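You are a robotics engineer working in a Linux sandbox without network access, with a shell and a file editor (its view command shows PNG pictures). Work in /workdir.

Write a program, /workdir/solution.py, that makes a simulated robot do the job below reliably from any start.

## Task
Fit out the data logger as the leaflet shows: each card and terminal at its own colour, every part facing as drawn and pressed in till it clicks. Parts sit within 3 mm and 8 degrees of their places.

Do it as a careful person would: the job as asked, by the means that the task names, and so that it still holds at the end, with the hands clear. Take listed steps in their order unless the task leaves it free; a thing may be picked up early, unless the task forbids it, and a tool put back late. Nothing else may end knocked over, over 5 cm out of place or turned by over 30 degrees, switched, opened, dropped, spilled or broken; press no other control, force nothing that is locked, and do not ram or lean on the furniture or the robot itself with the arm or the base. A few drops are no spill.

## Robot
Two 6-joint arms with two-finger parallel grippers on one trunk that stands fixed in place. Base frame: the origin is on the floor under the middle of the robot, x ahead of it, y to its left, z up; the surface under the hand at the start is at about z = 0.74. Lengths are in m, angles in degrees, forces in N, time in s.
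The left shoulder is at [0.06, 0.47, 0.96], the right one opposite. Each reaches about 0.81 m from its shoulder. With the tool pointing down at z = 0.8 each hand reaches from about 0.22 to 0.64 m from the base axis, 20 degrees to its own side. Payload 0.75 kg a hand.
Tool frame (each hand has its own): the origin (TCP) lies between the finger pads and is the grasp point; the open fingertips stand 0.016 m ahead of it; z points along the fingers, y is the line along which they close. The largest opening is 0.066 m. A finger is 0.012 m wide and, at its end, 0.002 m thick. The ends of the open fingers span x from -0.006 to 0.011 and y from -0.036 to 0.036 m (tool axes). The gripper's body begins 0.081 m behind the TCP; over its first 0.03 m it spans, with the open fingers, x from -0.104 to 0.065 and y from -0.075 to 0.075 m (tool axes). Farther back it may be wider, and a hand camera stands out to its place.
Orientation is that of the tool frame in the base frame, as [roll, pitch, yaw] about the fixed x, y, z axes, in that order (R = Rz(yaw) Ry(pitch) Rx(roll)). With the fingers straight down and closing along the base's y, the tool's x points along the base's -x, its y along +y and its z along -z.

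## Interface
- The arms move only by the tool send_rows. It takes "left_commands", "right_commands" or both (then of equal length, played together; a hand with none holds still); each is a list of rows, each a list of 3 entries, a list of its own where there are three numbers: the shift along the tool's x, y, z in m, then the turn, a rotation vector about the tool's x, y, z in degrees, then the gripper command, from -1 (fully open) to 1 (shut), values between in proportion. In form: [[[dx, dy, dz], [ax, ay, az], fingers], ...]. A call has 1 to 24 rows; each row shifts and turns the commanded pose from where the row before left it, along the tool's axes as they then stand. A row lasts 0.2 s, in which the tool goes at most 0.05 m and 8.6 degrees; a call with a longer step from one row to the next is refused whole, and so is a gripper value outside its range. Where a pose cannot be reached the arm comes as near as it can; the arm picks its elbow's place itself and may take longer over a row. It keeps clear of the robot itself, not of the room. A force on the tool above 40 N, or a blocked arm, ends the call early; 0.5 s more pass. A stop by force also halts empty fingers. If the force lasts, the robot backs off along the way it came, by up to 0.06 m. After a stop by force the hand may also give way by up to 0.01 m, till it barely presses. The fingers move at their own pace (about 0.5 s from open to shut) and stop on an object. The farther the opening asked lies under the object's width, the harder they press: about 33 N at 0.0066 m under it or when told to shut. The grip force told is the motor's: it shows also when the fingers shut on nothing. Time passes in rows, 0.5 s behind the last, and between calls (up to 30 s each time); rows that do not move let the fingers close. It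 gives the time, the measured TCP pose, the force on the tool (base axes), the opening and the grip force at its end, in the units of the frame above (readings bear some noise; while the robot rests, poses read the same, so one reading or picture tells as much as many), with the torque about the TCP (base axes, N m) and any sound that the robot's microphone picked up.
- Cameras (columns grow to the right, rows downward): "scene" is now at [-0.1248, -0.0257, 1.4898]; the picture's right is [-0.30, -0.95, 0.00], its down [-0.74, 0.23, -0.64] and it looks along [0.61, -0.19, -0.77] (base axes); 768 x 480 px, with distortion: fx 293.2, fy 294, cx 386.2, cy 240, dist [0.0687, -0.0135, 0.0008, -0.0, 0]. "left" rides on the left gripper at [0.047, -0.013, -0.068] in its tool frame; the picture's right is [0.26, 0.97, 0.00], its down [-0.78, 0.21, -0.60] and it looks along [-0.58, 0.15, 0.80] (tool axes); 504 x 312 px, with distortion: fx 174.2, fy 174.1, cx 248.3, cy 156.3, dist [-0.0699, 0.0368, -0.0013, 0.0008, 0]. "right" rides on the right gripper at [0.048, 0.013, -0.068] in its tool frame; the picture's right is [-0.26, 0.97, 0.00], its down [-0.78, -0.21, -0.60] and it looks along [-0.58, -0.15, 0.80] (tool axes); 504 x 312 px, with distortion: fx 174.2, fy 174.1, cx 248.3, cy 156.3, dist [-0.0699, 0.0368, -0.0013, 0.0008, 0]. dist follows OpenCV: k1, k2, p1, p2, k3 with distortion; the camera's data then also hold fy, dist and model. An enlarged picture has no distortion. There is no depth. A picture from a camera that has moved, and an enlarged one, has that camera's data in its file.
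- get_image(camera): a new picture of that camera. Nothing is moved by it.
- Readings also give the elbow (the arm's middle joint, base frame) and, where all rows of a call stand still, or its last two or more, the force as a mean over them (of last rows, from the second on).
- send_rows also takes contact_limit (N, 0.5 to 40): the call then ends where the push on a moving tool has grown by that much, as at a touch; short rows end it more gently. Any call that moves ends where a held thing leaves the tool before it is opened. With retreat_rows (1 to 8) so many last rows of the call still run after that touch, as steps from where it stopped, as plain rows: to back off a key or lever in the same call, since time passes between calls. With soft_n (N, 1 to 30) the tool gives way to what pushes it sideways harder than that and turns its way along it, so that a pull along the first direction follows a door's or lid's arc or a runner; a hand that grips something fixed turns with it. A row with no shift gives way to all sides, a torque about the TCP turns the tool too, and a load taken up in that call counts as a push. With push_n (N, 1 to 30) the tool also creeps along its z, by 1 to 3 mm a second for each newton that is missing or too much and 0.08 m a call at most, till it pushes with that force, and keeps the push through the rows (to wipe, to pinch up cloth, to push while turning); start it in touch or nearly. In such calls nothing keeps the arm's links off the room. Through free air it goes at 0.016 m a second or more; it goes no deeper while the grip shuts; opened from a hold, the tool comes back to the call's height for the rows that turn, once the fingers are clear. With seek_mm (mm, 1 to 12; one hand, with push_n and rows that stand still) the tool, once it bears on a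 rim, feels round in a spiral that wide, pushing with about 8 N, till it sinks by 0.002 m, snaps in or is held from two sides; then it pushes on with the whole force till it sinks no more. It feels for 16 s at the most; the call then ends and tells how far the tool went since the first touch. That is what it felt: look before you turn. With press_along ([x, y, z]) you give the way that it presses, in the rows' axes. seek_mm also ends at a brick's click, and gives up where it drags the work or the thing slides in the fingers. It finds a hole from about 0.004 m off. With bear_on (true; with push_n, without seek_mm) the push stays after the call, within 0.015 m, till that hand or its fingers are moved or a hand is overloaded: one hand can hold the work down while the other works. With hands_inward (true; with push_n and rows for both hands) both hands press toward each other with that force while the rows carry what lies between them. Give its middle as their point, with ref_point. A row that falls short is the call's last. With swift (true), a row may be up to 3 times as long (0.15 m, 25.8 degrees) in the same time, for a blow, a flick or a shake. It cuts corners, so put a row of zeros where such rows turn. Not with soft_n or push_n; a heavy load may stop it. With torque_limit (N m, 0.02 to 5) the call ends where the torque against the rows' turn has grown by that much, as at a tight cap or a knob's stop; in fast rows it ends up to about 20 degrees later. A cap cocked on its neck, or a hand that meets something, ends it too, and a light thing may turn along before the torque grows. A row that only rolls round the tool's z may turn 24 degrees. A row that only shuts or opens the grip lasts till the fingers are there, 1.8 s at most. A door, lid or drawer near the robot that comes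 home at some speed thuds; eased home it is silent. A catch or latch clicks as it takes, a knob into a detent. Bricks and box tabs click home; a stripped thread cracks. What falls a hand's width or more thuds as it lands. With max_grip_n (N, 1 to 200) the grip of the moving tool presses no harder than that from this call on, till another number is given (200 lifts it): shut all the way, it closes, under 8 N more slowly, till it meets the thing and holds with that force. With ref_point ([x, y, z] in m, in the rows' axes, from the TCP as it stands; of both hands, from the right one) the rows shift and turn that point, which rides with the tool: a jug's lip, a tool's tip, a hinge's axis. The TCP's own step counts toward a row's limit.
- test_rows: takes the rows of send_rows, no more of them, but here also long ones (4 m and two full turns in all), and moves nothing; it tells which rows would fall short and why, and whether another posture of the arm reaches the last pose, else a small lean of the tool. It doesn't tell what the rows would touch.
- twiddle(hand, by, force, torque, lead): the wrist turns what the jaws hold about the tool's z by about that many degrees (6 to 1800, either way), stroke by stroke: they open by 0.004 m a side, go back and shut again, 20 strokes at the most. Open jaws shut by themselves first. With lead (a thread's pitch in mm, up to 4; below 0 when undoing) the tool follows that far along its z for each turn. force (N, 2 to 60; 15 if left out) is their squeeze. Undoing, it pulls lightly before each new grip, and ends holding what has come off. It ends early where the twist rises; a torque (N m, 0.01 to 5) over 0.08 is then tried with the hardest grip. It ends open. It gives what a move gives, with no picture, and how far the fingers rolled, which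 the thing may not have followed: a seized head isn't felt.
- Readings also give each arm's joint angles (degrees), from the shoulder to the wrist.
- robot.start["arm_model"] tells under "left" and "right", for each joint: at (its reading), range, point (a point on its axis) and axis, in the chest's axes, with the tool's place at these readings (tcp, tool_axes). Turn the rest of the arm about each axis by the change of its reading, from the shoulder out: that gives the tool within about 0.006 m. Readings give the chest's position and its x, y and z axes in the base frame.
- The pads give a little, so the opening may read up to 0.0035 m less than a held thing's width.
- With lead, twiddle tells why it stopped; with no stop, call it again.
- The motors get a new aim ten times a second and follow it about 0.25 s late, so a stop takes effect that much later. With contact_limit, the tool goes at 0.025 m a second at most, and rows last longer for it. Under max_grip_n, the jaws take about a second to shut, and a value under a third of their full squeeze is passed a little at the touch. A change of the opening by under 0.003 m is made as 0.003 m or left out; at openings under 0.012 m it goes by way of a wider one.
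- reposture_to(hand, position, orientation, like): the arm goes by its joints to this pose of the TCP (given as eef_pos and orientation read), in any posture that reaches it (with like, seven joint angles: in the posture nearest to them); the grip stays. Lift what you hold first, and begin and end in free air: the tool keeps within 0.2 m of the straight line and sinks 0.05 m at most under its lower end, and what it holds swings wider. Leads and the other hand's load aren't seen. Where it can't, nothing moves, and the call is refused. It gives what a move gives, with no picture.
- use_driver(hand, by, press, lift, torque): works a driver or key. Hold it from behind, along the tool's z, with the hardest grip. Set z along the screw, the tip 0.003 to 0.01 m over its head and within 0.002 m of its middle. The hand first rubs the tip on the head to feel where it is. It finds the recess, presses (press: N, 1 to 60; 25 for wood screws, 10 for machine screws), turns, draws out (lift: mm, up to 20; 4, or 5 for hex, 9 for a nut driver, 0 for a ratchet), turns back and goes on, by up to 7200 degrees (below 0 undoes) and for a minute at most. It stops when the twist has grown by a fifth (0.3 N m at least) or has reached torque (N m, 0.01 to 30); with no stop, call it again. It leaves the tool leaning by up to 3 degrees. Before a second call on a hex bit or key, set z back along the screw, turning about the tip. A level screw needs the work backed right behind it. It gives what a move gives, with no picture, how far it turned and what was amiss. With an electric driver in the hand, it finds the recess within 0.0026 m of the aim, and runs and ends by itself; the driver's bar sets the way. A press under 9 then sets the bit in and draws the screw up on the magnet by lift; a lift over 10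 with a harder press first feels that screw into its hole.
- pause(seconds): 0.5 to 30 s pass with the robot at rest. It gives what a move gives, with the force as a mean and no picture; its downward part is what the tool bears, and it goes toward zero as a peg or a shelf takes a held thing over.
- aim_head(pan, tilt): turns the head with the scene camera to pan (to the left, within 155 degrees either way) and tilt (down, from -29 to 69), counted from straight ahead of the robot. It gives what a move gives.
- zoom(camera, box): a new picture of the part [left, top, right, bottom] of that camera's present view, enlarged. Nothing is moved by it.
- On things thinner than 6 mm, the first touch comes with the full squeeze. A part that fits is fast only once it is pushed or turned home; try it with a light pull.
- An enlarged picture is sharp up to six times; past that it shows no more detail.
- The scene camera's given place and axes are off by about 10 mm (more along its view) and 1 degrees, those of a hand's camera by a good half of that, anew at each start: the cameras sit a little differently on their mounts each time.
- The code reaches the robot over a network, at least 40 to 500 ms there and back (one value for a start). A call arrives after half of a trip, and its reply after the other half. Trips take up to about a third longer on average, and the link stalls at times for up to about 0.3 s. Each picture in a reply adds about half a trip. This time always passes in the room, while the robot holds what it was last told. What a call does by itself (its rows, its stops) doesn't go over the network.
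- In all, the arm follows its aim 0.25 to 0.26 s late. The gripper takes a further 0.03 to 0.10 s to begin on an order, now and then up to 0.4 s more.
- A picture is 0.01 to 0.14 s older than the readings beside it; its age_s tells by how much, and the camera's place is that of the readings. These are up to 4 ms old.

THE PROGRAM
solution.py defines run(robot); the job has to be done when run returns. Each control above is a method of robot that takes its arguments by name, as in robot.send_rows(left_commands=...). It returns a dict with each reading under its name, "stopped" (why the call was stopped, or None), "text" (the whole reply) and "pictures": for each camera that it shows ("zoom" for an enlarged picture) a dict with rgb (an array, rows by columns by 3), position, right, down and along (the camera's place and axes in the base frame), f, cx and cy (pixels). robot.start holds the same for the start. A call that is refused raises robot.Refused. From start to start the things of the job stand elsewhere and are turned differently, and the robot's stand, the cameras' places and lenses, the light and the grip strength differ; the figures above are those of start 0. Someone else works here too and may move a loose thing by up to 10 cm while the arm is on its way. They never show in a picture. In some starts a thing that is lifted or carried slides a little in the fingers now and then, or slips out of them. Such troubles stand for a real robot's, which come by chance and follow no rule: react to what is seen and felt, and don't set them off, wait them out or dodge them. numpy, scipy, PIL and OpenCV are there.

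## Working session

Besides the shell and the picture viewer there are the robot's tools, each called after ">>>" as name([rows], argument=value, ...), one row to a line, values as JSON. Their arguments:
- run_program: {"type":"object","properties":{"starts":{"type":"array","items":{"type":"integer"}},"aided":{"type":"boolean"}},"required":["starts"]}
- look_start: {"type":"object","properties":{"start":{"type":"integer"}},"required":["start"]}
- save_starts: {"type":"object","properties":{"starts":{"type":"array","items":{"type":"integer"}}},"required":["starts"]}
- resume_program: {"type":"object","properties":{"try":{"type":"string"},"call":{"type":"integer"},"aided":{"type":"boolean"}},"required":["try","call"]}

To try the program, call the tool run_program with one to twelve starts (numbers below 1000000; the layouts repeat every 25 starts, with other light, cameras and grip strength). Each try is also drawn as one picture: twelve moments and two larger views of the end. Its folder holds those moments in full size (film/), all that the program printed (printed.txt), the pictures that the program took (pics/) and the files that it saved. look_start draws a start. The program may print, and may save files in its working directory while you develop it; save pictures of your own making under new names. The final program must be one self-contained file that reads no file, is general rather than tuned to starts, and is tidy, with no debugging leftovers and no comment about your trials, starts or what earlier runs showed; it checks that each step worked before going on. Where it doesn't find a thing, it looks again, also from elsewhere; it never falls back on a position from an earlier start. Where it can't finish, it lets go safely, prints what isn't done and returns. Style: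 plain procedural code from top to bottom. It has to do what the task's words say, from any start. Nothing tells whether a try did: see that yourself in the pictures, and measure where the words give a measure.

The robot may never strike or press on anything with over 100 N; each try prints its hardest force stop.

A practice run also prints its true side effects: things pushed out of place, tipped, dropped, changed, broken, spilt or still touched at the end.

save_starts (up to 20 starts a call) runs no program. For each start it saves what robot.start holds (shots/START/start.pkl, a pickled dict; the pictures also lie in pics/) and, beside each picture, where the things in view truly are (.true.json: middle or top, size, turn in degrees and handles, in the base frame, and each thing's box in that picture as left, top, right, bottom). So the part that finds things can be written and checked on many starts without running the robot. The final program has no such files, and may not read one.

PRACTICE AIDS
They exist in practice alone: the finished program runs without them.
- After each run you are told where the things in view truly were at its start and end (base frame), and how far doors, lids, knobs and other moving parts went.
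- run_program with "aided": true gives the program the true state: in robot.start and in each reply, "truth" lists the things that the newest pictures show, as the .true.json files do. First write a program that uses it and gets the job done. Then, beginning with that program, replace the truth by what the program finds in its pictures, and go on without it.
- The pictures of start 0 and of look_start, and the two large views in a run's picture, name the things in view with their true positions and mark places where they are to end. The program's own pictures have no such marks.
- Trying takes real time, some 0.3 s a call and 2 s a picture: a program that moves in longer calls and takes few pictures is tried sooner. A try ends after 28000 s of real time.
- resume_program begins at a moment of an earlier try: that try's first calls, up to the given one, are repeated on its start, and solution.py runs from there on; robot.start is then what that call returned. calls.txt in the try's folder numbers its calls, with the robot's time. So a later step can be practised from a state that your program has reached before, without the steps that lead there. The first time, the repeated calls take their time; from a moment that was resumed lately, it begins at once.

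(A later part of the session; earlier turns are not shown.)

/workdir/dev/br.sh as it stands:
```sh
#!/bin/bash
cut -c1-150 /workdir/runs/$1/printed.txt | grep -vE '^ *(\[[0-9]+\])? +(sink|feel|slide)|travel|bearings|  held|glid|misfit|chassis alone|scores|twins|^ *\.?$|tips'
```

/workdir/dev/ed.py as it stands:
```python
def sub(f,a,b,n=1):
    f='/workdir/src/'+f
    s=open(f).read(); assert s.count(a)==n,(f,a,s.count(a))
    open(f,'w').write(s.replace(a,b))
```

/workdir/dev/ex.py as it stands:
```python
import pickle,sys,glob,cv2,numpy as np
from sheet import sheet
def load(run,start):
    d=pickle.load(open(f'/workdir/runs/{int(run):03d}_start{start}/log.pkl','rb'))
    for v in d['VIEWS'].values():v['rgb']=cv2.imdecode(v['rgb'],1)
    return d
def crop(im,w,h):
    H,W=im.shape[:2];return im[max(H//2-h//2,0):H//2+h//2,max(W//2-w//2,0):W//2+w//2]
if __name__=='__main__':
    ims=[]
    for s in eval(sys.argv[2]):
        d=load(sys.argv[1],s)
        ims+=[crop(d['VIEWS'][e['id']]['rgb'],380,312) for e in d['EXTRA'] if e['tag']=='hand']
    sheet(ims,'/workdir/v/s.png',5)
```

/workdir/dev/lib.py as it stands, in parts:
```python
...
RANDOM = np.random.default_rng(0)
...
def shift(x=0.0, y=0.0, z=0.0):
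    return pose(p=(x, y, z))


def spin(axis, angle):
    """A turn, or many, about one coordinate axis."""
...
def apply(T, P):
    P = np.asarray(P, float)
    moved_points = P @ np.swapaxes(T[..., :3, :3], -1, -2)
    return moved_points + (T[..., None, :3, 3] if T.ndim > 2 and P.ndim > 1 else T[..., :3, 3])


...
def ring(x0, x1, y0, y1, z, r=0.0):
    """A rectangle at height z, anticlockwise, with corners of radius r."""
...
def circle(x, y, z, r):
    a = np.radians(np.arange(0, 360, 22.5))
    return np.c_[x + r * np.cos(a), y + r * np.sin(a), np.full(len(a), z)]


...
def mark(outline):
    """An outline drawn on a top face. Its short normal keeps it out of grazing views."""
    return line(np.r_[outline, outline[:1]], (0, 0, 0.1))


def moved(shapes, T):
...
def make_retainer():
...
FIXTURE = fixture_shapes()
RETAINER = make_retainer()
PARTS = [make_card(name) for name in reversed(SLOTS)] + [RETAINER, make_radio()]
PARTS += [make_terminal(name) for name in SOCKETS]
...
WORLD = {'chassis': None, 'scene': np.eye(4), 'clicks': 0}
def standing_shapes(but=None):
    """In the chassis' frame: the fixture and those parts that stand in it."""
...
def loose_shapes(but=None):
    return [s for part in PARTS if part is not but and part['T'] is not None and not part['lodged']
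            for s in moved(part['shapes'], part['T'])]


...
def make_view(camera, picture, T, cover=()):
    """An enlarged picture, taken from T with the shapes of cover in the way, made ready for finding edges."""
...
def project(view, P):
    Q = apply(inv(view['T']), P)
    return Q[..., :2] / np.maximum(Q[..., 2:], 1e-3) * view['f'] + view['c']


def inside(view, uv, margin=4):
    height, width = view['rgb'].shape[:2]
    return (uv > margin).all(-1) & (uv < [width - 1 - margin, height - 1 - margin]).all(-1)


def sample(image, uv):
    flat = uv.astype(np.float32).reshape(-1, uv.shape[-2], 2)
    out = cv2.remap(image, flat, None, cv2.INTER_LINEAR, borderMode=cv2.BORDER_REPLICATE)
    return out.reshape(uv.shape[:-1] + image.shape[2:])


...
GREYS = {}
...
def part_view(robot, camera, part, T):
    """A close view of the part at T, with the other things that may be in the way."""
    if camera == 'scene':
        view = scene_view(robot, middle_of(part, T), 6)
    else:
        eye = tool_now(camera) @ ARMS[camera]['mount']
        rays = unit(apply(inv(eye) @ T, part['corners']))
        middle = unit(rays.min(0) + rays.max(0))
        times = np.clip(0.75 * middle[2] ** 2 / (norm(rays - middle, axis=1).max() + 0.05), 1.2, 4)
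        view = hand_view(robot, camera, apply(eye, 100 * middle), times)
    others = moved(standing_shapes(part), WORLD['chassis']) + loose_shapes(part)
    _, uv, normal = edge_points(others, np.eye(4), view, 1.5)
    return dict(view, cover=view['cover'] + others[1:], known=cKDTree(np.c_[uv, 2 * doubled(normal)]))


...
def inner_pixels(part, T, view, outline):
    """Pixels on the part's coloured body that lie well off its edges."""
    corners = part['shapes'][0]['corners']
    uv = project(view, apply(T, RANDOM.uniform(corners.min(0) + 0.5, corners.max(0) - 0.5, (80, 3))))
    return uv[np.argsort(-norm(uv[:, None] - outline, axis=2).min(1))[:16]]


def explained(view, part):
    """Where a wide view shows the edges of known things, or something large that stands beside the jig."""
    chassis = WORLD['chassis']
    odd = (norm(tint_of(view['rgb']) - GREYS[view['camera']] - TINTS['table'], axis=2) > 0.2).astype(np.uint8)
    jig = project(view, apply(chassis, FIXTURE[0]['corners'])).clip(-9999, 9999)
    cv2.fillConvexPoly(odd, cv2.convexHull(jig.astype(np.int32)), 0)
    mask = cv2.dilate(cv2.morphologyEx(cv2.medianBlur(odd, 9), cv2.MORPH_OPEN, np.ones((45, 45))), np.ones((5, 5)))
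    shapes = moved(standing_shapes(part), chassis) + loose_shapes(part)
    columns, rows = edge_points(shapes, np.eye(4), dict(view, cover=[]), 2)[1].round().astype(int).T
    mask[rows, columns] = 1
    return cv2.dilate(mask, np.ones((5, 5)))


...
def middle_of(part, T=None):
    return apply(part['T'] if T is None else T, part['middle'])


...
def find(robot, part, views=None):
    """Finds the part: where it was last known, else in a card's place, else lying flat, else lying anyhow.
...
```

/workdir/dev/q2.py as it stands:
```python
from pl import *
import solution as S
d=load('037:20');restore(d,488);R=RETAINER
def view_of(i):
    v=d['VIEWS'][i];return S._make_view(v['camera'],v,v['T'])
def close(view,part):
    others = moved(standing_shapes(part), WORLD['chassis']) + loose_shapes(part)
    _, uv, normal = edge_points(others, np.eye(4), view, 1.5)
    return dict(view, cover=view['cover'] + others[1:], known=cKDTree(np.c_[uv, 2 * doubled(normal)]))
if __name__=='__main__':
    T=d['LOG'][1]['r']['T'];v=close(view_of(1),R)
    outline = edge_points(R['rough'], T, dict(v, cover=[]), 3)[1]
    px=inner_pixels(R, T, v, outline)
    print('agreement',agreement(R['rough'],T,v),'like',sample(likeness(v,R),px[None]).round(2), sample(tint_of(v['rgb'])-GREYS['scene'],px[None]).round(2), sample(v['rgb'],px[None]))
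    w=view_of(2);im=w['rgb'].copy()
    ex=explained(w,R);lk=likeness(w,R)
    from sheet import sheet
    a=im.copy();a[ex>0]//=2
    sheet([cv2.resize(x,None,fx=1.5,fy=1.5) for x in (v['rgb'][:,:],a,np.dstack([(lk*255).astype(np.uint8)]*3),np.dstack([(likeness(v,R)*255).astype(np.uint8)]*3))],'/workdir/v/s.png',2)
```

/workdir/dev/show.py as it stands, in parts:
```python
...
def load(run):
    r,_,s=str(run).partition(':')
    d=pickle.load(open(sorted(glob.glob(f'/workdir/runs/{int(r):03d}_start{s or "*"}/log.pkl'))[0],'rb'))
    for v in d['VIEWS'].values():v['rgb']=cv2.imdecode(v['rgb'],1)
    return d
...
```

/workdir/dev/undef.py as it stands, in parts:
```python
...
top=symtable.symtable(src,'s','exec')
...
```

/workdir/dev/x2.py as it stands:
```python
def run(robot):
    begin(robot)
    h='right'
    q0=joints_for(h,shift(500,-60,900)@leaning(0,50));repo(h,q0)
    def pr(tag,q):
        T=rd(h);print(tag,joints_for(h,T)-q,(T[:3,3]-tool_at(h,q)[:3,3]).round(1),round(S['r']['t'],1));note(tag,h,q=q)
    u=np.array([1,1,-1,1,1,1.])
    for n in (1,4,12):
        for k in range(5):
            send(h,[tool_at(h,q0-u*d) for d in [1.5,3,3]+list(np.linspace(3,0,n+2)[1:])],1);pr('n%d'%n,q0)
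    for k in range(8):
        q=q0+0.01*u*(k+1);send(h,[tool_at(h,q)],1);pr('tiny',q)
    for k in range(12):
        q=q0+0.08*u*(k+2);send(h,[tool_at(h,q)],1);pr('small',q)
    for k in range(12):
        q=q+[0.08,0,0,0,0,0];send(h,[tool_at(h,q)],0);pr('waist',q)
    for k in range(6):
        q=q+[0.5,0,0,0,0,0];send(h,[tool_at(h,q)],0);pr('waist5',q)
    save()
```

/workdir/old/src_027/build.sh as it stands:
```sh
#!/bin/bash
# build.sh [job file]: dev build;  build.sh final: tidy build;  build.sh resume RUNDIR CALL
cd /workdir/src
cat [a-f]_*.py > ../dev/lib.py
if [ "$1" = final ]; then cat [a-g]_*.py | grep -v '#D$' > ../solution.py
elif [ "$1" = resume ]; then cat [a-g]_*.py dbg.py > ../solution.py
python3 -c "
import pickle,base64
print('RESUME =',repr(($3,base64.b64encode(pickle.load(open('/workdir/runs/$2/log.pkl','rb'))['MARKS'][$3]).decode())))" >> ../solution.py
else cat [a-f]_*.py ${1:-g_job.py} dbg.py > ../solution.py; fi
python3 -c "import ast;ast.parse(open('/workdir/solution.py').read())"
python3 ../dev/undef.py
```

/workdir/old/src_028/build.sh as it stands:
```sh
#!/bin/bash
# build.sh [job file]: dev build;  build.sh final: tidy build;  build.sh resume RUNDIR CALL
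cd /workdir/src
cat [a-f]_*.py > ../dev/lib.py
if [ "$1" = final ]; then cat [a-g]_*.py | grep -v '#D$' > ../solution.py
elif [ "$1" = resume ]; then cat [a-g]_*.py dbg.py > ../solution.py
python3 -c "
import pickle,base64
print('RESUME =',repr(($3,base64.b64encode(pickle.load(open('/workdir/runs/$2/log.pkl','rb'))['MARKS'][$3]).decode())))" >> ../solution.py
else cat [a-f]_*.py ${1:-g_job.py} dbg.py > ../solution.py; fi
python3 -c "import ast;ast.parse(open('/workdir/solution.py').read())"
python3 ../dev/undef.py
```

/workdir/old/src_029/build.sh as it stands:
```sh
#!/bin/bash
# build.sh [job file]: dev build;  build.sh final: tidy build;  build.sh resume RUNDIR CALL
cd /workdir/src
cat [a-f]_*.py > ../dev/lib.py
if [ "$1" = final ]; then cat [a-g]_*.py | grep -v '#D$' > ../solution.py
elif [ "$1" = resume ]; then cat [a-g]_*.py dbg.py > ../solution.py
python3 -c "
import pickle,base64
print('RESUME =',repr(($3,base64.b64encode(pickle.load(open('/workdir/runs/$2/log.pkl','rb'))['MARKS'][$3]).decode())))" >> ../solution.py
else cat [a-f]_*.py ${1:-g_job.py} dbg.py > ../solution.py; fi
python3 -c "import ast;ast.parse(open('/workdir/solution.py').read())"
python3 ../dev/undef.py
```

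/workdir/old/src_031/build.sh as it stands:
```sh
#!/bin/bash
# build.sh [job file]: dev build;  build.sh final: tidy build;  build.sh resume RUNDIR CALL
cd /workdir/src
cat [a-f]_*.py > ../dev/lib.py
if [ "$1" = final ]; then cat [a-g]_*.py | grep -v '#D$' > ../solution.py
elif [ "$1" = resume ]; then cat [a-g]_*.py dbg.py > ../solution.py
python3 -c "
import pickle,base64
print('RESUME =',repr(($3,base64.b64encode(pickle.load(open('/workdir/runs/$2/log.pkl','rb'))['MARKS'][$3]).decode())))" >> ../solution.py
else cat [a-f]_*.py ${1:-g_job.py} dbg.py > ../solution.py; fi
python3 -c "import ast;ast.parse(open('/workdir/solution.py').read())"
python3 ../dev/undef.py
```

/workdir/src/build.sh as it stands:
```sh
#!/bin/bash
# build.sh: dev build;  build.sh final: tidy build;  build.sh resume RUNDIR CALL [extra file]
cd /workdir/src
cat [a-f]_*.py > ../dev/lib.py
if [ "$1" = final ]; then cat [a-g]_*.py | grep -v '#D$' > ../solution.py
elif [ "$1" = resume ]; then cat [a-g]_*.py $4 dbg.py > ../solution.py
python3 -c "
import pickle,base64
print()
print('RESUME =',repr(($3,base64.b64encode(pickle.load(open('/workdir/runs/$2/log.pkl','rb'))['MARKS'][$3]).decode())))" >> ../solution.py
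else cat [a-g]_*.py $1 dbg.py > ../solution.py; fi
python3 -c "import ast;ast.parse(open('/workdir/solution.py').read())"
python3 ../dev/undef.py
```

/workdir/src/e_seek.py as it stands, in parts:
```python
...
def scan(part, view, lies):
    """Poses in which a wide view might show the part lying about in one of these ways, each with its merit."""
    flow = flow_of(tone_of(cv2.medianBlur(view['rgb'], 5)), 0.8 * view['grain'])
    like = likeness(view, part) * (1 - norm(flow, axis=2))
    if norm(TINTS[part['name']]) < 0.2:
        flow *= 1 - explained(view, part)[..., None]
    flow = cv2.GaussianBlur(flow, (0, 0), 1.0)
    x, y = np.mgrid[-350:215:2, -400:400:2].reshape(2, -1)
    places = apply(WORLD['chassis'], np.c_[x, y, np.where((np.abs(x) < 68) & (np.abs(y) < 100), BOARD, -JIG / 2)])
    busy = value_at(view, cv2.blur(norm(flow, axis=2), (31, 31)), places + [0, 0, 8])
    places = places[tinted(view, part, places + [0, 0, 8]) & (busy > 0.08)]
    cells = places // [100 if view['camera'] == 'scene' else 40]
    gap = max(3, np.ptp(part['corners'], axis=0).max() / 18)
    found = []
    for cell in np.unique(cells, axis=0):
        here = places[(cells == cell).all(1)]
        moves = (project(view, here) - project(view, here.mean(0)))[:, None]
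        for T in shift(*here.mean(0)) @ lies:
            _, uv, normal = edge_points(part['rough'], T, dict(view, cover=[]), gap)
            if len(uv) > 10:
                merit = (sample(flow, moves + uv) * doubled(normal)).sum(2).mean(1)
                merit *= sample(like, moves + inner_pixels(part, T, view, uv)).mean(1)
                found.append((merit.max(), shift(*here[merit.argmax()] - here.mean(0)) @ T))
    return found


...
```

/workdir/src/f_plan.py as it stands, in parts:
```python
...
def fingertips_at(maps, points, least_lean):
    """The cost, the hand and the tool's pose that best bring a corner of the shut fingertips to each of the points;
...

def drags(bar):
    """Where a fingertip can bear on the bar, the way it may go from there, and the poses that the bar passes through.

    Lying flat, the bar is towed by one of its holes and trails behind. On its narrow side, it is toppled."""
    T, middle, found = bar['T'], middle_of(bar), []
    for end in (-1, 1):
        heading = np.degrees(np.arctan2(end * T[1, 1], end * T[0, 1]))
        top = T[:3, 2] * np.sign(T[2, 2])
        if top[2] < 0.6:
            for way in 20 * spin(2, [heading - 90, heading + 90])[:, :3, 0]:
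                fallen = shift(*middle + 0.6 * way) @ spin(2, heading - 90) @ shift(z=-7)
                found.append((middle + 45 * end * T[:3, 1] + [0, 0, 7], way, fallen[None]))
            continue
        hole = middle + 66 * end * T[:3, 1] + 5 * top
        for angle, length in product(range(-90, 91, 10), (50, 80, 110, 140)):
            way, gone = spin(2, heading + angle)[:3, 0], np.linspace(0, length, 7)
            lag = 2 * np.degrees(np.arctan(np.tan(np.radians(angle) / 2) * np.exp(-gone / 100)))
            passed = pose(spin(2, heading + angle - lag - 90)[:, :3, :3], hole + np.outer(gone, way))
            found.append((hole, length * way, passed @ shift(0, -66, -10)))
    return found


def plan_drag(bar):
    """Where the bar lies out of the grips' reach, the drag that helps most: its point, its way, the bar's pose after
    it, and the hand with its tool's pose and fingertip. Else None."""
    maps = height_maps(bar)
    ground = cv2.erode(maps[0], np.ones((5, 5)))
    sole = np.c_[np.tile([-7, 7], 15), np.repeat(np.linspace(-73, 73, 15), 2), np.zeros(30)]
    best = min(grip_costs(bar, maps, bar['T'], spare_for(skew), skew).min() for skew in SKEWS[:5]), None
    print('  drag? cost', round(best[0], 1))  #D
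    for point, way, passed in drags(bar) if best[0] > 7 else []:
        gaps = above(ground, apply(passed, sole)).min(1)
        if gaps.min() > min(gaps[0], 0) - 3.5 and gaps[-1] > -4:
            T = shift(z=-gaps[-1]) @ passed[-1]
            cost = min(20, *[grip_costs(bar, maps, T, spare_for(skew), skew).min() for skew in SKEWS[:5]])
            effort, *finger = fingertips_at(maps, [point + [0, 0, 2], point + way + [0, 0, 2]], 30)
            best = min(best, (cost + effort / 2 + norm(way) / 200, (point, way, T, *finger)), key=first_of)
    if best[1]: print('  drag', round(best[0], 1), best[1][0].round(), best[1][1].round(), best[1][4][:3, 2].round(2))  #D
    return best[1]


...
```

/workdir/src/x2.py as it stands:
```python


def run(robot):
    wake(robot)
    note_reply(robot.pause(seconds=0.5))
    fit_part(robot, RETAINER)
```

```bash
cd /workdir/dev; cat s2.py | head -60; python3 - <<'E'
from q2 import *
# yellow line inset and lettering, from a close scene view
v=view_of(4);C=WORLD['chassis']
X,Y=np.meshgrid(np.arange(-135,-105,0.2),np.arange(-90,90,0.2),indexing='ij')
im=sample(v['rgb'],project(v,apply(C,np.c_[X.ravel(),Y.ravel(),0*X.ravel()])).reshape(X.shape+(2,))).astype(float)
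yel=(im[...,0]-im[...,2]).mean(1);print('front yellow x',X[yel.argmax(),0],X[yel>yel.max()/2,0][[0,-1]])
dark=(im.mean(2)<np.median(im.mean(2)[100:])*0.65);rows=dark.mean(1);print([(round(x,1),round(r,2)) for x,r in zip(X[::5,0],rows[::5])]);print(Y[0][dark[70:120].any(0)][[0,-1]])
v=view_of(1)
X,Y=np.meshgrid(np.arange(95,115,0.2),np.arange(-280,-120,1),indexing='ij')
im=sample(v['rgb'],project(v,apply(C,np.c_[X.ravel(),Y.ravel(),0*X.ravel()])).reshape(X.shape+(2,))).astype(float)
yel=(im[...,0]-im[...,2]).mean(1);print('rear yellow x',X[yel.argmax(),0],X[yel>yel.max()/2,0][[0,-1]])
Y,X=np.meshgrid(np.arange(-305,-285,0.2),np.arange(40,95,1),indexing='ij')
im=sample(v['rgb'],project(v,apply(C,np.c_[X.ravel(),Y.ravel(),0*X.ravel()])).reshape(X.shape+(2,))).astype(float)
yel=(im[...,0]-im[...,2]).mean(1);print('side yellow y',Y[yel.argmax(),0],Y[yel>yel.max()/2,0][[0,-1]])
E
```

```text
from ex import *
from lib import *
import time
np.set_printoptions(precision=2,suppress=True,linewidth=200)
def setup(r,s):
    d=load(r,s);C=WORLD['chassis']=d['WORLD']['chassis']
    for p in PARTS:p.update(T=None,votes=[],margin=99)
    for p,y in zip(PARTS[:4],(222,142,262,182)):p.update(T=C@shift(y=y),lodged=True)
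    cover=moved(standing_shapes()[1:],C)
    for e in d['EXTRA']: e['view']=make_view('scene',d['VIEWS'][e['id']],e['T'],cover+e['cover'])
    vs=[e['view'] for e in d['EXTRA'][:2]]
    g=np.mgrid[-110:100:10,-290:-120:10,0:1].reshape(3,-1).T
    GREYS['scene']=np.median(sample(tint_of(vs[0]['rgb']),project(vs[0],apply(C,g))[None])[0],0)
    return d,vs
SETS=[(20,0),(19,1),(20,2),(20,3),(20,4),(19,5),(20,6),(20,7),(20,8),(20,10)]
if __name__=='__main__':
  R={}
  for r,s in SETS[int(sys.argv[1])::2]:
    d,vs=setup(r,s);e=d['EXTRA'][0]
    for part in [PARTS[k] for k in (5,6,7,4,8)]:
        t=e['truth'][part['name']];p=apply(e['D'],np.array(t['centre'])*1000)
        t0=time.time();size=np.ptp(part['corners'],axis=0).max()
        period = 180 if len(part['twins']) > 1 or len(part['homes']) > 1 else 360
        lies=np.concatenate([spin(2, np.arange(0, period, min(12, 400 / size))) @ rest for rest in part['rests']])
        out=sorted(scan(part,vs[0],lies),key=lambda o:-o[0])
        dist=np.array([norm(apply(T,part['middle'])-p) for m,T in out]);m=np.array([o[0] for o in out])
        bad=np.flatnonzero(dist>25)
        close=[x['view'] for x in d['EXTRA'] if x['tag']=='scene' and x['name']==part['name']][0]
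        _,uv,normal=edge_points(moved(standing_shapes(part),WORLD['chassis']),np.eye(4),dict(close,cover=[]),1.5);close['known']=cKDTree(np.c_[uv,2*doubled(normal)])
        tried=[];res=[];t1=time.time()-t0
        for mm,T in out[:60]:
            if len(tried)<4 and norm(middle_of(part,T)-p)<25 and all(apart(T,U)>25 for U in tried):
                tried.append(T);res.append(confirm(part,T,close))
        false=[];tried=[]
        for mm,T in out:
            if len(tried)<4 and 40<norm(middle_of(part,T)-p) and inside(close,project(close,apply(T,part['corners']))).all() and all(norm(T[:3,3]-U[:3,3])>15 for U in tried):
                tried.append(T);false.append(confirm(part,T,close)[0])
        sc,T=max(res,key=lambda r:r[0]);T=rested(part,T,close['T'][:3,3]);T=part['T']=weigh_twins(part,T,close)
        if part is PARTS[5]:
            im=close['rgb'].copy();u,v=project(close,middle_of(part,T)).astype(int);im=cv2.resize(im[v-60:v+60,u-70:u+70],None,fx=3,fy=3,interpolation=cv2.INTER_CUBIC)
            for a,b in (edge_points(part['rough'],T,close,2)[1]-[u-70,v-60]+.5)*3: cv2.circle(im,(int(a),int(b)),0,(255,0,255))
            cv2.imwrite(f'/workdir/v/radio{s}.png',im[...,::-1])
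        c=(part['corners'].min(0)+part['corners'].max(0))/2
        print(s,part['name'][:9],'true %.2f'%m[dist<18].max(initial=0),'false %.2f'%m[bad].max(initial=0),np.array([r[0] for r in res]),'F',np.array(false),'err',(apply(T,c)-p).round(1),'m %.1f'%part['margin'],'%.1fs'%t1,flush=True)
front yellow x -124.00000000000063 [-124.8 -123.2]
[(np.float64(-135.0), np.float64(1.0)), (np.float64(-134.0), np.float64(1.0)), (np.float64(-133.0), np.float64(1.0)), (np.float64(-132.0), np.float64(1.0)), (np.float64(-131.0), np.float64(1.0)), (np.float64(-130.0), np.float64(1.0)), (np.float64(-129.0), np.float64(1.0)), (np.float64(-128.0), np.float64(1.0)), (np.float64(-127.0), np.float64(0.0)), (np.float64(-126.0), np.float64(0.0)), (np.float64(-125.0), np.float64(0.0)), (np.float64(-124.0), np.float64(0.0)), (np.float64(-123.0), np.float64(0.0)), (np.float64(-122.0), np.float64(0.0)), (np.float64(-121.0), np.float64(0.0)), (np.float64(-120.0), np.float64(0.06)), (np.float64(-119.0), np.float64(0.25)), (np.float64(-118.0), np.float64(0.26)), (np.float64(-117.0), np.float64(0.27)), (np.float64(-116.0), np.float64(0.21)), (np.float64(-115.0), np.float64(0.23)), (np.float64(-114.0), np.float64(0.39)), (np.float64(-113.0), np.float64(0.0)), (np.float64(-112.0), np.float64(0.0)), (np.float64(-111.0), np.float64(0.0)), (np.float64(-110.0), np.float64(0.0)), (np.float64(-109.0), np.float64(0.0)), (np.float64(-108.0), np.float64(0.0)), (np.float64(-107.0), np.float64(0.0)), (np.float64(-106.0), np.float64(0.0))]
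[-67.4  66.4]
rear yellow x 108.40000000000019 [107.4 109.4]
side yellow y -296.80000000000047 [-297.6 -296. ]
```

```bash
cd /workdir; cp dev/lib.py dev/lib_old.py; cd src; PYTHONPATH=../dev python3 - <<'E'
from ed import sub
sub('b_things.py','''RETAINER = make_retainer()
''','''PRINT = [mark(ring(-124.2 - d, 108.2 + d, -296.5 - d, 296.5 + d, 0, 6)) for d in (-0.8, 0.8)]  # the jig's border
PRINT += [mark(circle(-117, y, 0, 3)) for y in range(-66, 67, 2)]  # and its lettering
RETAINER = make_retainer()
''')
sub('e_see.py','''    others = moved(standing_shapes(part), WORLD['chassis']) + loose_shapes(part)
''','''    others = moved(standing_shapes(part) + PRINT, WORLD['chassis']) + loose_shapes(part)
''')
sub('e_seek.py','''    shapes = moved(standing_shapes(part), chassis) + loose_shapes(part)
''','''    shapes = moved(standing_shapes(part) + PRINT, chassis) + loose_shapes(part)
''')
sub('e_seek.py','''    """Pixels on the part's coloured body that lie well off its edges."""
    corners = part['shapes'][0]['corners']
    uv = project(view, apply(T, RANDOM.uniform(corners.min(0) + 0.5, corners.max(0) - 0.5, (80, 3))))
''','''    """Pixels on the part's coloured body that lie well off its edges. The retainer's sides mirror the table."""
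    corners = part['shapes'][0]['corners']
    points = RANDOM.uniform(corners.min(0) + 0.5, corners.max(0) - 0.5, (80, 3))
    if part is RETAINER:
        upright = np.abs(T[2, :3]).argmax()
        points[:, upright] = corners[(corners @ T[2, :3]).argmax(), upright]
    uv = project(view, apply(T, points))
''')
E
./build.sh; cd ../dev; cat > q3.py <<'E'
# replay of the search for grey parts on stored scene views
import sys,importlib,pickle,glob,time,io,contextlib,numpy as np,cv2
from show import load
L=importlib.import_module(sys.argv[1]);globals().update({k:v for k,v in vars(L).items() if not k.startswith('__')})
L.EXTRA=[];L.sys=sys
np.set_printoptions(precision=2,suppress=True,linewidth=200)
def serve(d,ids):
    def scene_view(robot,point,times):
        best=None
        for i in ids:
            v=d['VIEWS'][i];w=dict(v,c=np.array([v['cx'],v['cy']]));uv=project(w,point)
            if inside(w,uv,90*v['f']/1000).all():
                if best is None or v['f']>best['f']+50 :best=v
        if best is None:best=max((d['VIEWS'][i] for i in ids if d['VIEWS'][i]['f']<1000),key=lambda v:-norm(project(dict(v,c=np.array([v['cx'],v['cy']])),point)-[384,240]))
        return make_view('scene',best,best['T'])
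    return scene_view
cases=[(f'{r}:{s}',None) for r,ss in ((28,(0,1,2,5,7,9,10,11)),(29,range(12,19)),(31,range(19,25))) for s in ss]+[('37:20',488)]
for run,call in cases[int(sys.argv[2])::2]:
    d=load(run);first=call or min(d['MARKS'])
    arms,world,greys,lenses,parts=pickle.loads(d['MARKS'][first]);WORLD.update(world);GREYS.update(greys)
    for p,q in zip(PARTS,parts):p.update(q)
    ids=[i for i,v in d['VIEWS'].items() if v['camera']=='scene' and v['call']<(first+14 if call else first)]
    wide=[i for i in ids if abs(d['VIEWS'][i]['f']-900)<40][:2];ids=[i for i in ids if i>=wide[0] or call]
    L.scene_view=serve(d,ids)
    for k in (4,):
        part=PARTS[k];T0=part['T'];part.update(T=None,votes=[]);t=time.time()
        b=io.StringIO()
        with contextlib.redirect_stdout(b):ok=find(None,part,[make_view('scene',d['VIEWS'][i],d['VIEWS'][i]['T']) for i in wide])
        lines=b.getvalue().splitlines();sc=[l[l.index('['):] for l in lines if 'scores' in l];f=[l.split()[3] for l in lines if 'found' in l]
        print(run,f,'off',None if not ok or T0 is None else (middle_of(part)-middle_of(part,T0)).round(),None if not ok else abs(part['T'][2,2]).round(2),None if T0 is None else abs(T0[2,2]).round(2),sc,round(time.time()-t),flush=True)
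        part['T']=T0
E
(python3 q3.py lib 0 > /tmp/a.txt 2>&1 &  python3 q3.py lib 1 > /tmp/b.txt 2>&1; wait); cat /tmp/a.txt /tmp/b.txt | cut -c1-200
```

```text
unused globals ['make_card', 'make_terminal']
28:0 ['0.75'] off [-0. -0.  0.] 1.0 1.0 ['[0.72 0.15 0.52 0.1  0.13 0.1  0.27 0.27 0.05 0.12]'] 22
28:2 ['0.73'] off [-0.  0.  0.] 1.0 1.0 ['[0.72 0.53 0.33 0.36 0.31]'] 22
28:7 ['0.75'] off [ 0. -0. -0.] 1.0 1.0 ['[0.74 0.74 0.47 0.46 0.15 0.18 0.18 0.2 ]'] 29
28:10 ['0.76'] off [ 0. -0. -0.] 1.0 1.0 ['[0.74 0.49 0.32 0.18 0.52]'] 28
29:12 ['0.67'] off [ 1. -0. -1.] 1.0 1.0 ['[0.67 0.43 0.22 0.18 0.2  0.2  0.12 0.11 0.09]'] 29
29:14 ['0.66'] off [-0.  0.  0.] 1.0 1.0 ['[0.66 0.36 0.26 0.17 0.22 0.22 0.19 0.26 0.14]'] 28
29:16 ['0.75'] off [ 0. -0. -0.] 1.0 1.0 ['[0.74 0.54 0.12 0.13 0.25 0.12]'] 29
29:18 ['0.79'] off [-0.  0.  0.] 1.0 1.0 ['[0.78 0.51]'] 27
31:20 ['0.4'] off None 0.98 None ['[0.35 0.14 0.31 0.09 0.13 0.22 0.3  0.33 0.1  0.35 0.17 0.03 0.06 0.06]'] 31
31:22 ['0.73'] off [-0.  0.  0.] 1.0 1.0 ['[0.72 0.21 0.24 0.55 0.26 0.48 0.13 0.2  0.25 0.2  0.23]'] 24
31:24 ['0.61'] off [-0.  0.  0.] 1.0 1.0 ['[0.6  0.2  0.59 0.44 0.25 0.12 0.27 0.28 0.11 0.19 0.24]'] 20
28:1 ['0.74'] off [0. 0. 0.] 1.0 1.0 ['[0.74 0.49 0.15 0.18 0.13 0.22]'] 22
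28:5 ['0.61'] off [ 0. -0. -0.] 0.97 0.97 ['[0.3  0.34 0.57 0.13 0.39 0.3  0.33 0.15 0.12 0.09 0.03 0.03 0.36 0.1 ]'] 26
28:9 ['0.76'] off [ 0. -0. -0.] 1.0 1.0 ['[0.75 0.46 0.12 0.3  0.12 0.38 0.22 0.14]'] 30
28:11 ['0.66'] off [-0.  0.  0.] 1.0 1.0 ['[0.62 0.41 0.28 0.34]'] 27
29:13 ['0.7'] off [-0.  0.  0.] 1.0 1.0 ['[0.7  0.45 0.29]'] 29
29:15 ['0.58'] off [-0. -0. -0.] 1.0 1.0 ['[0.58 0.44 0.12 0.16 0.03 0.18 0.14 0.14 0.15]'] 28
29:17 ['0.74'] off [ 0. -0. -0.] 0.99 0.99 ['[0.7  0.45 0.43]'] 28
31:19 ['0.68'] off [-0. -0.  0.] 1.0 1.0 ['[0.67 0.28 0.21 0.15 0.28 0.18 0.3  0.13 0.32 0.19]'] 30
31:21 ['0.68'] off [-0.  0.  0.] 1.0 1.0 ['[0.66 0.46 0.11 0.46 0.19 0.16 0.2  0.19 0.15 0.09 0.18 0.18 0.14]'] 29
31:23 ['0.77'] off [-0.  0.  0.] 1.0 1.0 ['[0.77 0.46 0.23 0.16 0.31 0.16]'] 21
37:20 ['0.7'] off [ 2. -1.  0.] 0.0 0.0 ['[0.14 0.15 0.08 0.09 0.09 0.07 0.04 0.04 0.04 0.1  0.06 0.04 0.05 0.68]'] 24
```

```bash
cd /workdir/src; PYTHONPATH=../dev python3 - <<'E'
from ed import sub
sub('e_seek.py',"np.mgrid[-350:215:2, -400:400:2]","np.mgrid[-305:215:2, -400:400:2]")
sub('f_plan.py','''        if top[2] < 0.6:
''','''        if on_edge(bar):
''')
sub('f_plan.py',"@ spin(2, heading - 90) @ shift(z=-7)","@ spin(2, heading - 90) @ shift(z=-1)")
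sub('f_plan.py','''        top = T[:3, 2] * np.sign(T[2, 2])
''','')
sub('f_plan.py',"+ 5 * top\n","+ 5 * np.sign(T[2, 2]) * T[:3, 2]\n")
sub('f_plan.py','''def drags(bar):''','''def on_edge(bar):
    return abs(bar['T'][2, 2]) < 0.6


def drags(bar):''')
sub('f_plan.py','''            effort, *finger = fingertips_at(maps, [point + [0, 0, 2], point + way + [0, 0, 2]], 30)
''','''            effort, *finger = fingertips_at(maps, point + [0, 0, 2] + [0 * way, way], 45 if on_edge(bar) else 30)
            effort += on_edge(bar) * max(way @ finger[1][:3, 2], 0)  # a finger that leans over the bar holds it up
''')
E
./build.sh resume 031_start20 487 x2.py
```

```text
unused globals ['make_card', 'make_terminal']
```

>>> resume_program(try="031_start20", call=487)

```text
start 20: the program ran to its end; ended at 1042 s after 314 calls; force stops 0; side effects: none; picture: runs/038_start20/film.png
truly, at the start (base frame, m): power card middle [0.543, 0.187, 0.785], turned -90.0 degrees; processor card middle [0.543, 0.267, 0.785], turned -90.0 degrees; input card middle [0.543, 0.147, 0.785], turned -90.0 degrees; memory card middle [0.543, 0.227, 0.785], turned -90.0 degrees; card retainer middle [0.657, -0.15, 0.752], turned 100.0 degrees; radio module middle [0.544, -0.279, 0.76], turned -42.0 degrees; two way terminal middle [0.307, -0.077, 0.746], turned -13.0 degrees; three way terminal middle [0.364, -0.116, 0.746], turned 131.0 degrees; four way terminal middle [0.416, -0.245, 0.754], turned 23.0 degrees; logger chassis middle [0.543, 0.005, 0.793], turned -90.0 degrees; logger assembly jig middle [0.535, 0.005, 0.755], turned -90.0 degrees
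truly, at the end (base frame, m): power card middle [0.564, 0.066, 0.807], turned -90.0 degrees; processor card middle [0.564, 0.038, 0.807], turned -90.0 degrees; input card middle [0.564, 0.009, 0.807], turned -90.0 degrees; memory card middle [0.564, -0.018, 0.807], turned -89.0 degrees; card retainer middle [0.588, 0.024, 0.836], turned 90.0 degrees; radio module middle [0.544, -0.28, 0.76], turned -42.0 degrees; two way terminal middle [0.307, -0.077, 0.746], turned -13.0 degrees; three way terminal middle [0.364, -0.116, 0.746], turned 131.0 degrees; four way terminal middle [0.416, -0.245, 0.754], turned 23.0 degrees; red work t-shirt middle [0.527, -0.462, 0.784], its own corners (two of the hem, then the upper outer ends) [[0.433, -0.47, 0.743], [0.537, -0.444, 0.742], [0.446, -0.587, 0.752], [0.459, -0.403, 0.741]], the middle of its top edge [0.636, -0.494, 0.744], 12% lying open
                                                                                                                                                                                                                                                                                                                                                                                                                                                                                                                                                                                                                                                                                                                                                                                                                                                                                                                                                                                                                                                                                                                                                                                                                                                                                                                                                                                                                                                                                                                                                       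                                                                                                                                                                                                                                                                                                                                                                                                                                                                                                                                                                                                                                                                                                                                                                                                                                                                                                                     .
cpu 85 pictures 58 calls 801 not done ['radio module', 'two way terminal', 'three way terminal', 'four way terminal']
```

```bash
cd /workdir; dev/br.sh 038_start20
```

```text
-- call 488 cpu 1
  found card retainer 0.7 [ 676.8 -164.5  747.3] [125.  -4. 126.] False inf
  drag? cost inf
  drag 4.8 [ 674. -209.  754.] [-20.   1.   0.] [ 0.35  0.61 -0.71]
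 [3]  seen [-3.6  0.1  1.6  0.5 -0.4  0.3] [0.55] 0.38
    tow 20.0 [-17.    0.8  -5.9] [11.   2.5  2.7]
-- call 509 cpu 3
  found card retainer 0.64 [ 668.1 -165.9  750.3] [ 2. 44. -0.] False inf
  drag? cost inf
  drag 6.6 [ 670. -232.  752.] [  17. -109.    0.] [ 0.56 -0.32 -0.77]
 [39]  seen [ 0.3  2.9  3.7  0.2 -2.8 -2.1] [0.5] 0.46
    tow 20.0 [-0.2 -0.3 -0.4] [5.6 7.9 5.8]
    tow 30.0 [-0.5 -0.8 -0.5] [8.7 9.8 5.1]
    tow 40.0 [  3.2 -23.4  -5.7] [7.  6.3 3.5]
    tow 50.0 [  3.1 -24.8  -5.5] [7.  8.6 3.1]
    tow 60.0 [  3.8 -32.9  -5.7] [8.2 8.5 2.9]
    tow 70.0 [  5.6 -42.7  -5.8] [7.3 9.5 2.8]
    tow 80.0 [  7.1 -51.   -5.7] [8.1 8.3 2.9]
    tow 90.0 [  9.2 -61.6  -5.6] [8.7 9.  2.4]
    tow 100.0 [ 12.4 -75.7  -5.6] [4.5 6.5 3.3]
    tow 110.0 [ 14.6 -85.8  -5.9] [5.  6.7 2.1]
    tow 120.0 [ 16.1 -93.4  -5.7] [6.6 7.2 3. ]
    tow 130.0 [  19.7 -109.8   -5.7] [4.4 5.2 3. ]
-- call 555 cpu 38
  found card retainer 0.72 [ 694.7 -270.8  746.2] [ 1. -0. -3.] False inf
  drag? cost 5.4
  plan card retainer 16.7 5.4 (0, -20) [330.  60. 740.]
 [65]  seen [-1.1  1.2  1.6 -1.  -0.7 -1.2] [0.68] 0.68
  at grip [-0.4 -0.9 -2.2] [-0.4  1.2 -0.1]
  gripped 14.1 of 14
  down [1.1 1.4] [-3.9 -6.3  7. ]
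-- call 609 cpu 72
  found card retainer 0.74 [329.7  57.4 745.5] [-0. -0. -0.] False inf
  drag? cost 0.0
  plan card retainer 6.1 2.5 (0, 0) home
 [74]  seen [4.8 2.6 0.8 2.2 1.1 0.4] [0.84] 0.77
  at grip [ 0.2  0.  -0. ] [0.2 0.2 0.1]
  gripped 12.9 of 14
  slid 6.2 of 6.0 effort 0.9 [ 1.3 -1.  -4.2] [-0.2  0.2]
  slid 2.7 of 1.3 effort 0 [13.2 -6.4 -2.1] [ 0.5 -0.1]
  slid 6.9 of 6.9 effort 0.8 [ 3.5 -1.7 -3.5] [-0.7 -0.3]
  slid 8.5 of 1.4 effort 0 [ 7.8 -4.6 -1.7] [ 1.5 -0.9]
  slid 15.6 of 6.5 effort 0 [12.5 -6.5 -1.3] [ 2.2 -2.5]
  heard snap
cpu 85 pictures 58 calls 801 not done ['radio module', 'two way terminal', 'three way terminal', 'four way terminal']
```

```bash
cd /workdir; cp -r src old/src_038; cat src/build.sh; src/build.sh; wc -l solution.py src/*.py; ls runs | tail -8; df -h /workdir | tail -1
```

```text
#!/bin/bash
# build.sh: dev build;  build.sh final: tidy build;  build.sh resume RUNDIR CALL [extra file]
cd /workdir/src
cat [a-f]_*.py > ../dev/lib.py
if [ "$1" = final ]; then cat [a-g]_*.py | grep -v '#D$' > ../solution.py
elif [ "$1" = resume ]; then cat [a-g]_*.py $4 dbg.py > ../solution.py
python3 -c "
import pickle,base64
print()
print('RESUME =',repr(($3,base64.b64encode(pickle.load(open('/workdir/runs/$2/log.pkl','rb'))['MARKS'][$3]).decode())))" >> ../solution.py
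else cat [a-g]_*.py $1 dbg.py > ../solution.py; fi
python3 -c "import ast;ast.parse(open('/workdir/solution.py').read())"
python3 ../dev/undef.py
unused globals ['make_card', 'make_terminal']
  1879 solution.py
   153 src/a_shapes.py
   138 src/b_things.py
   199 src/c_vision.py
   307 src/d_arms.py
    68 src/dbg.py
   187 src/e_see.py
   227 src/e_seek.py
   270 src/f_plan.py
   330 src/g_job.py
    18 src/t0.py
    59 src/t1.py
    55 src/t2.py
    40 src/t3.py
    51 src/t4.py
    49 src/x1.py
     6 src/x2.py
  4036 total
031_start24
032_start20
033_start20
034_start20
035_start20
036_start20
037_start20
038_start20
/dev/vda        252G  6.1G   76G   8% /
```

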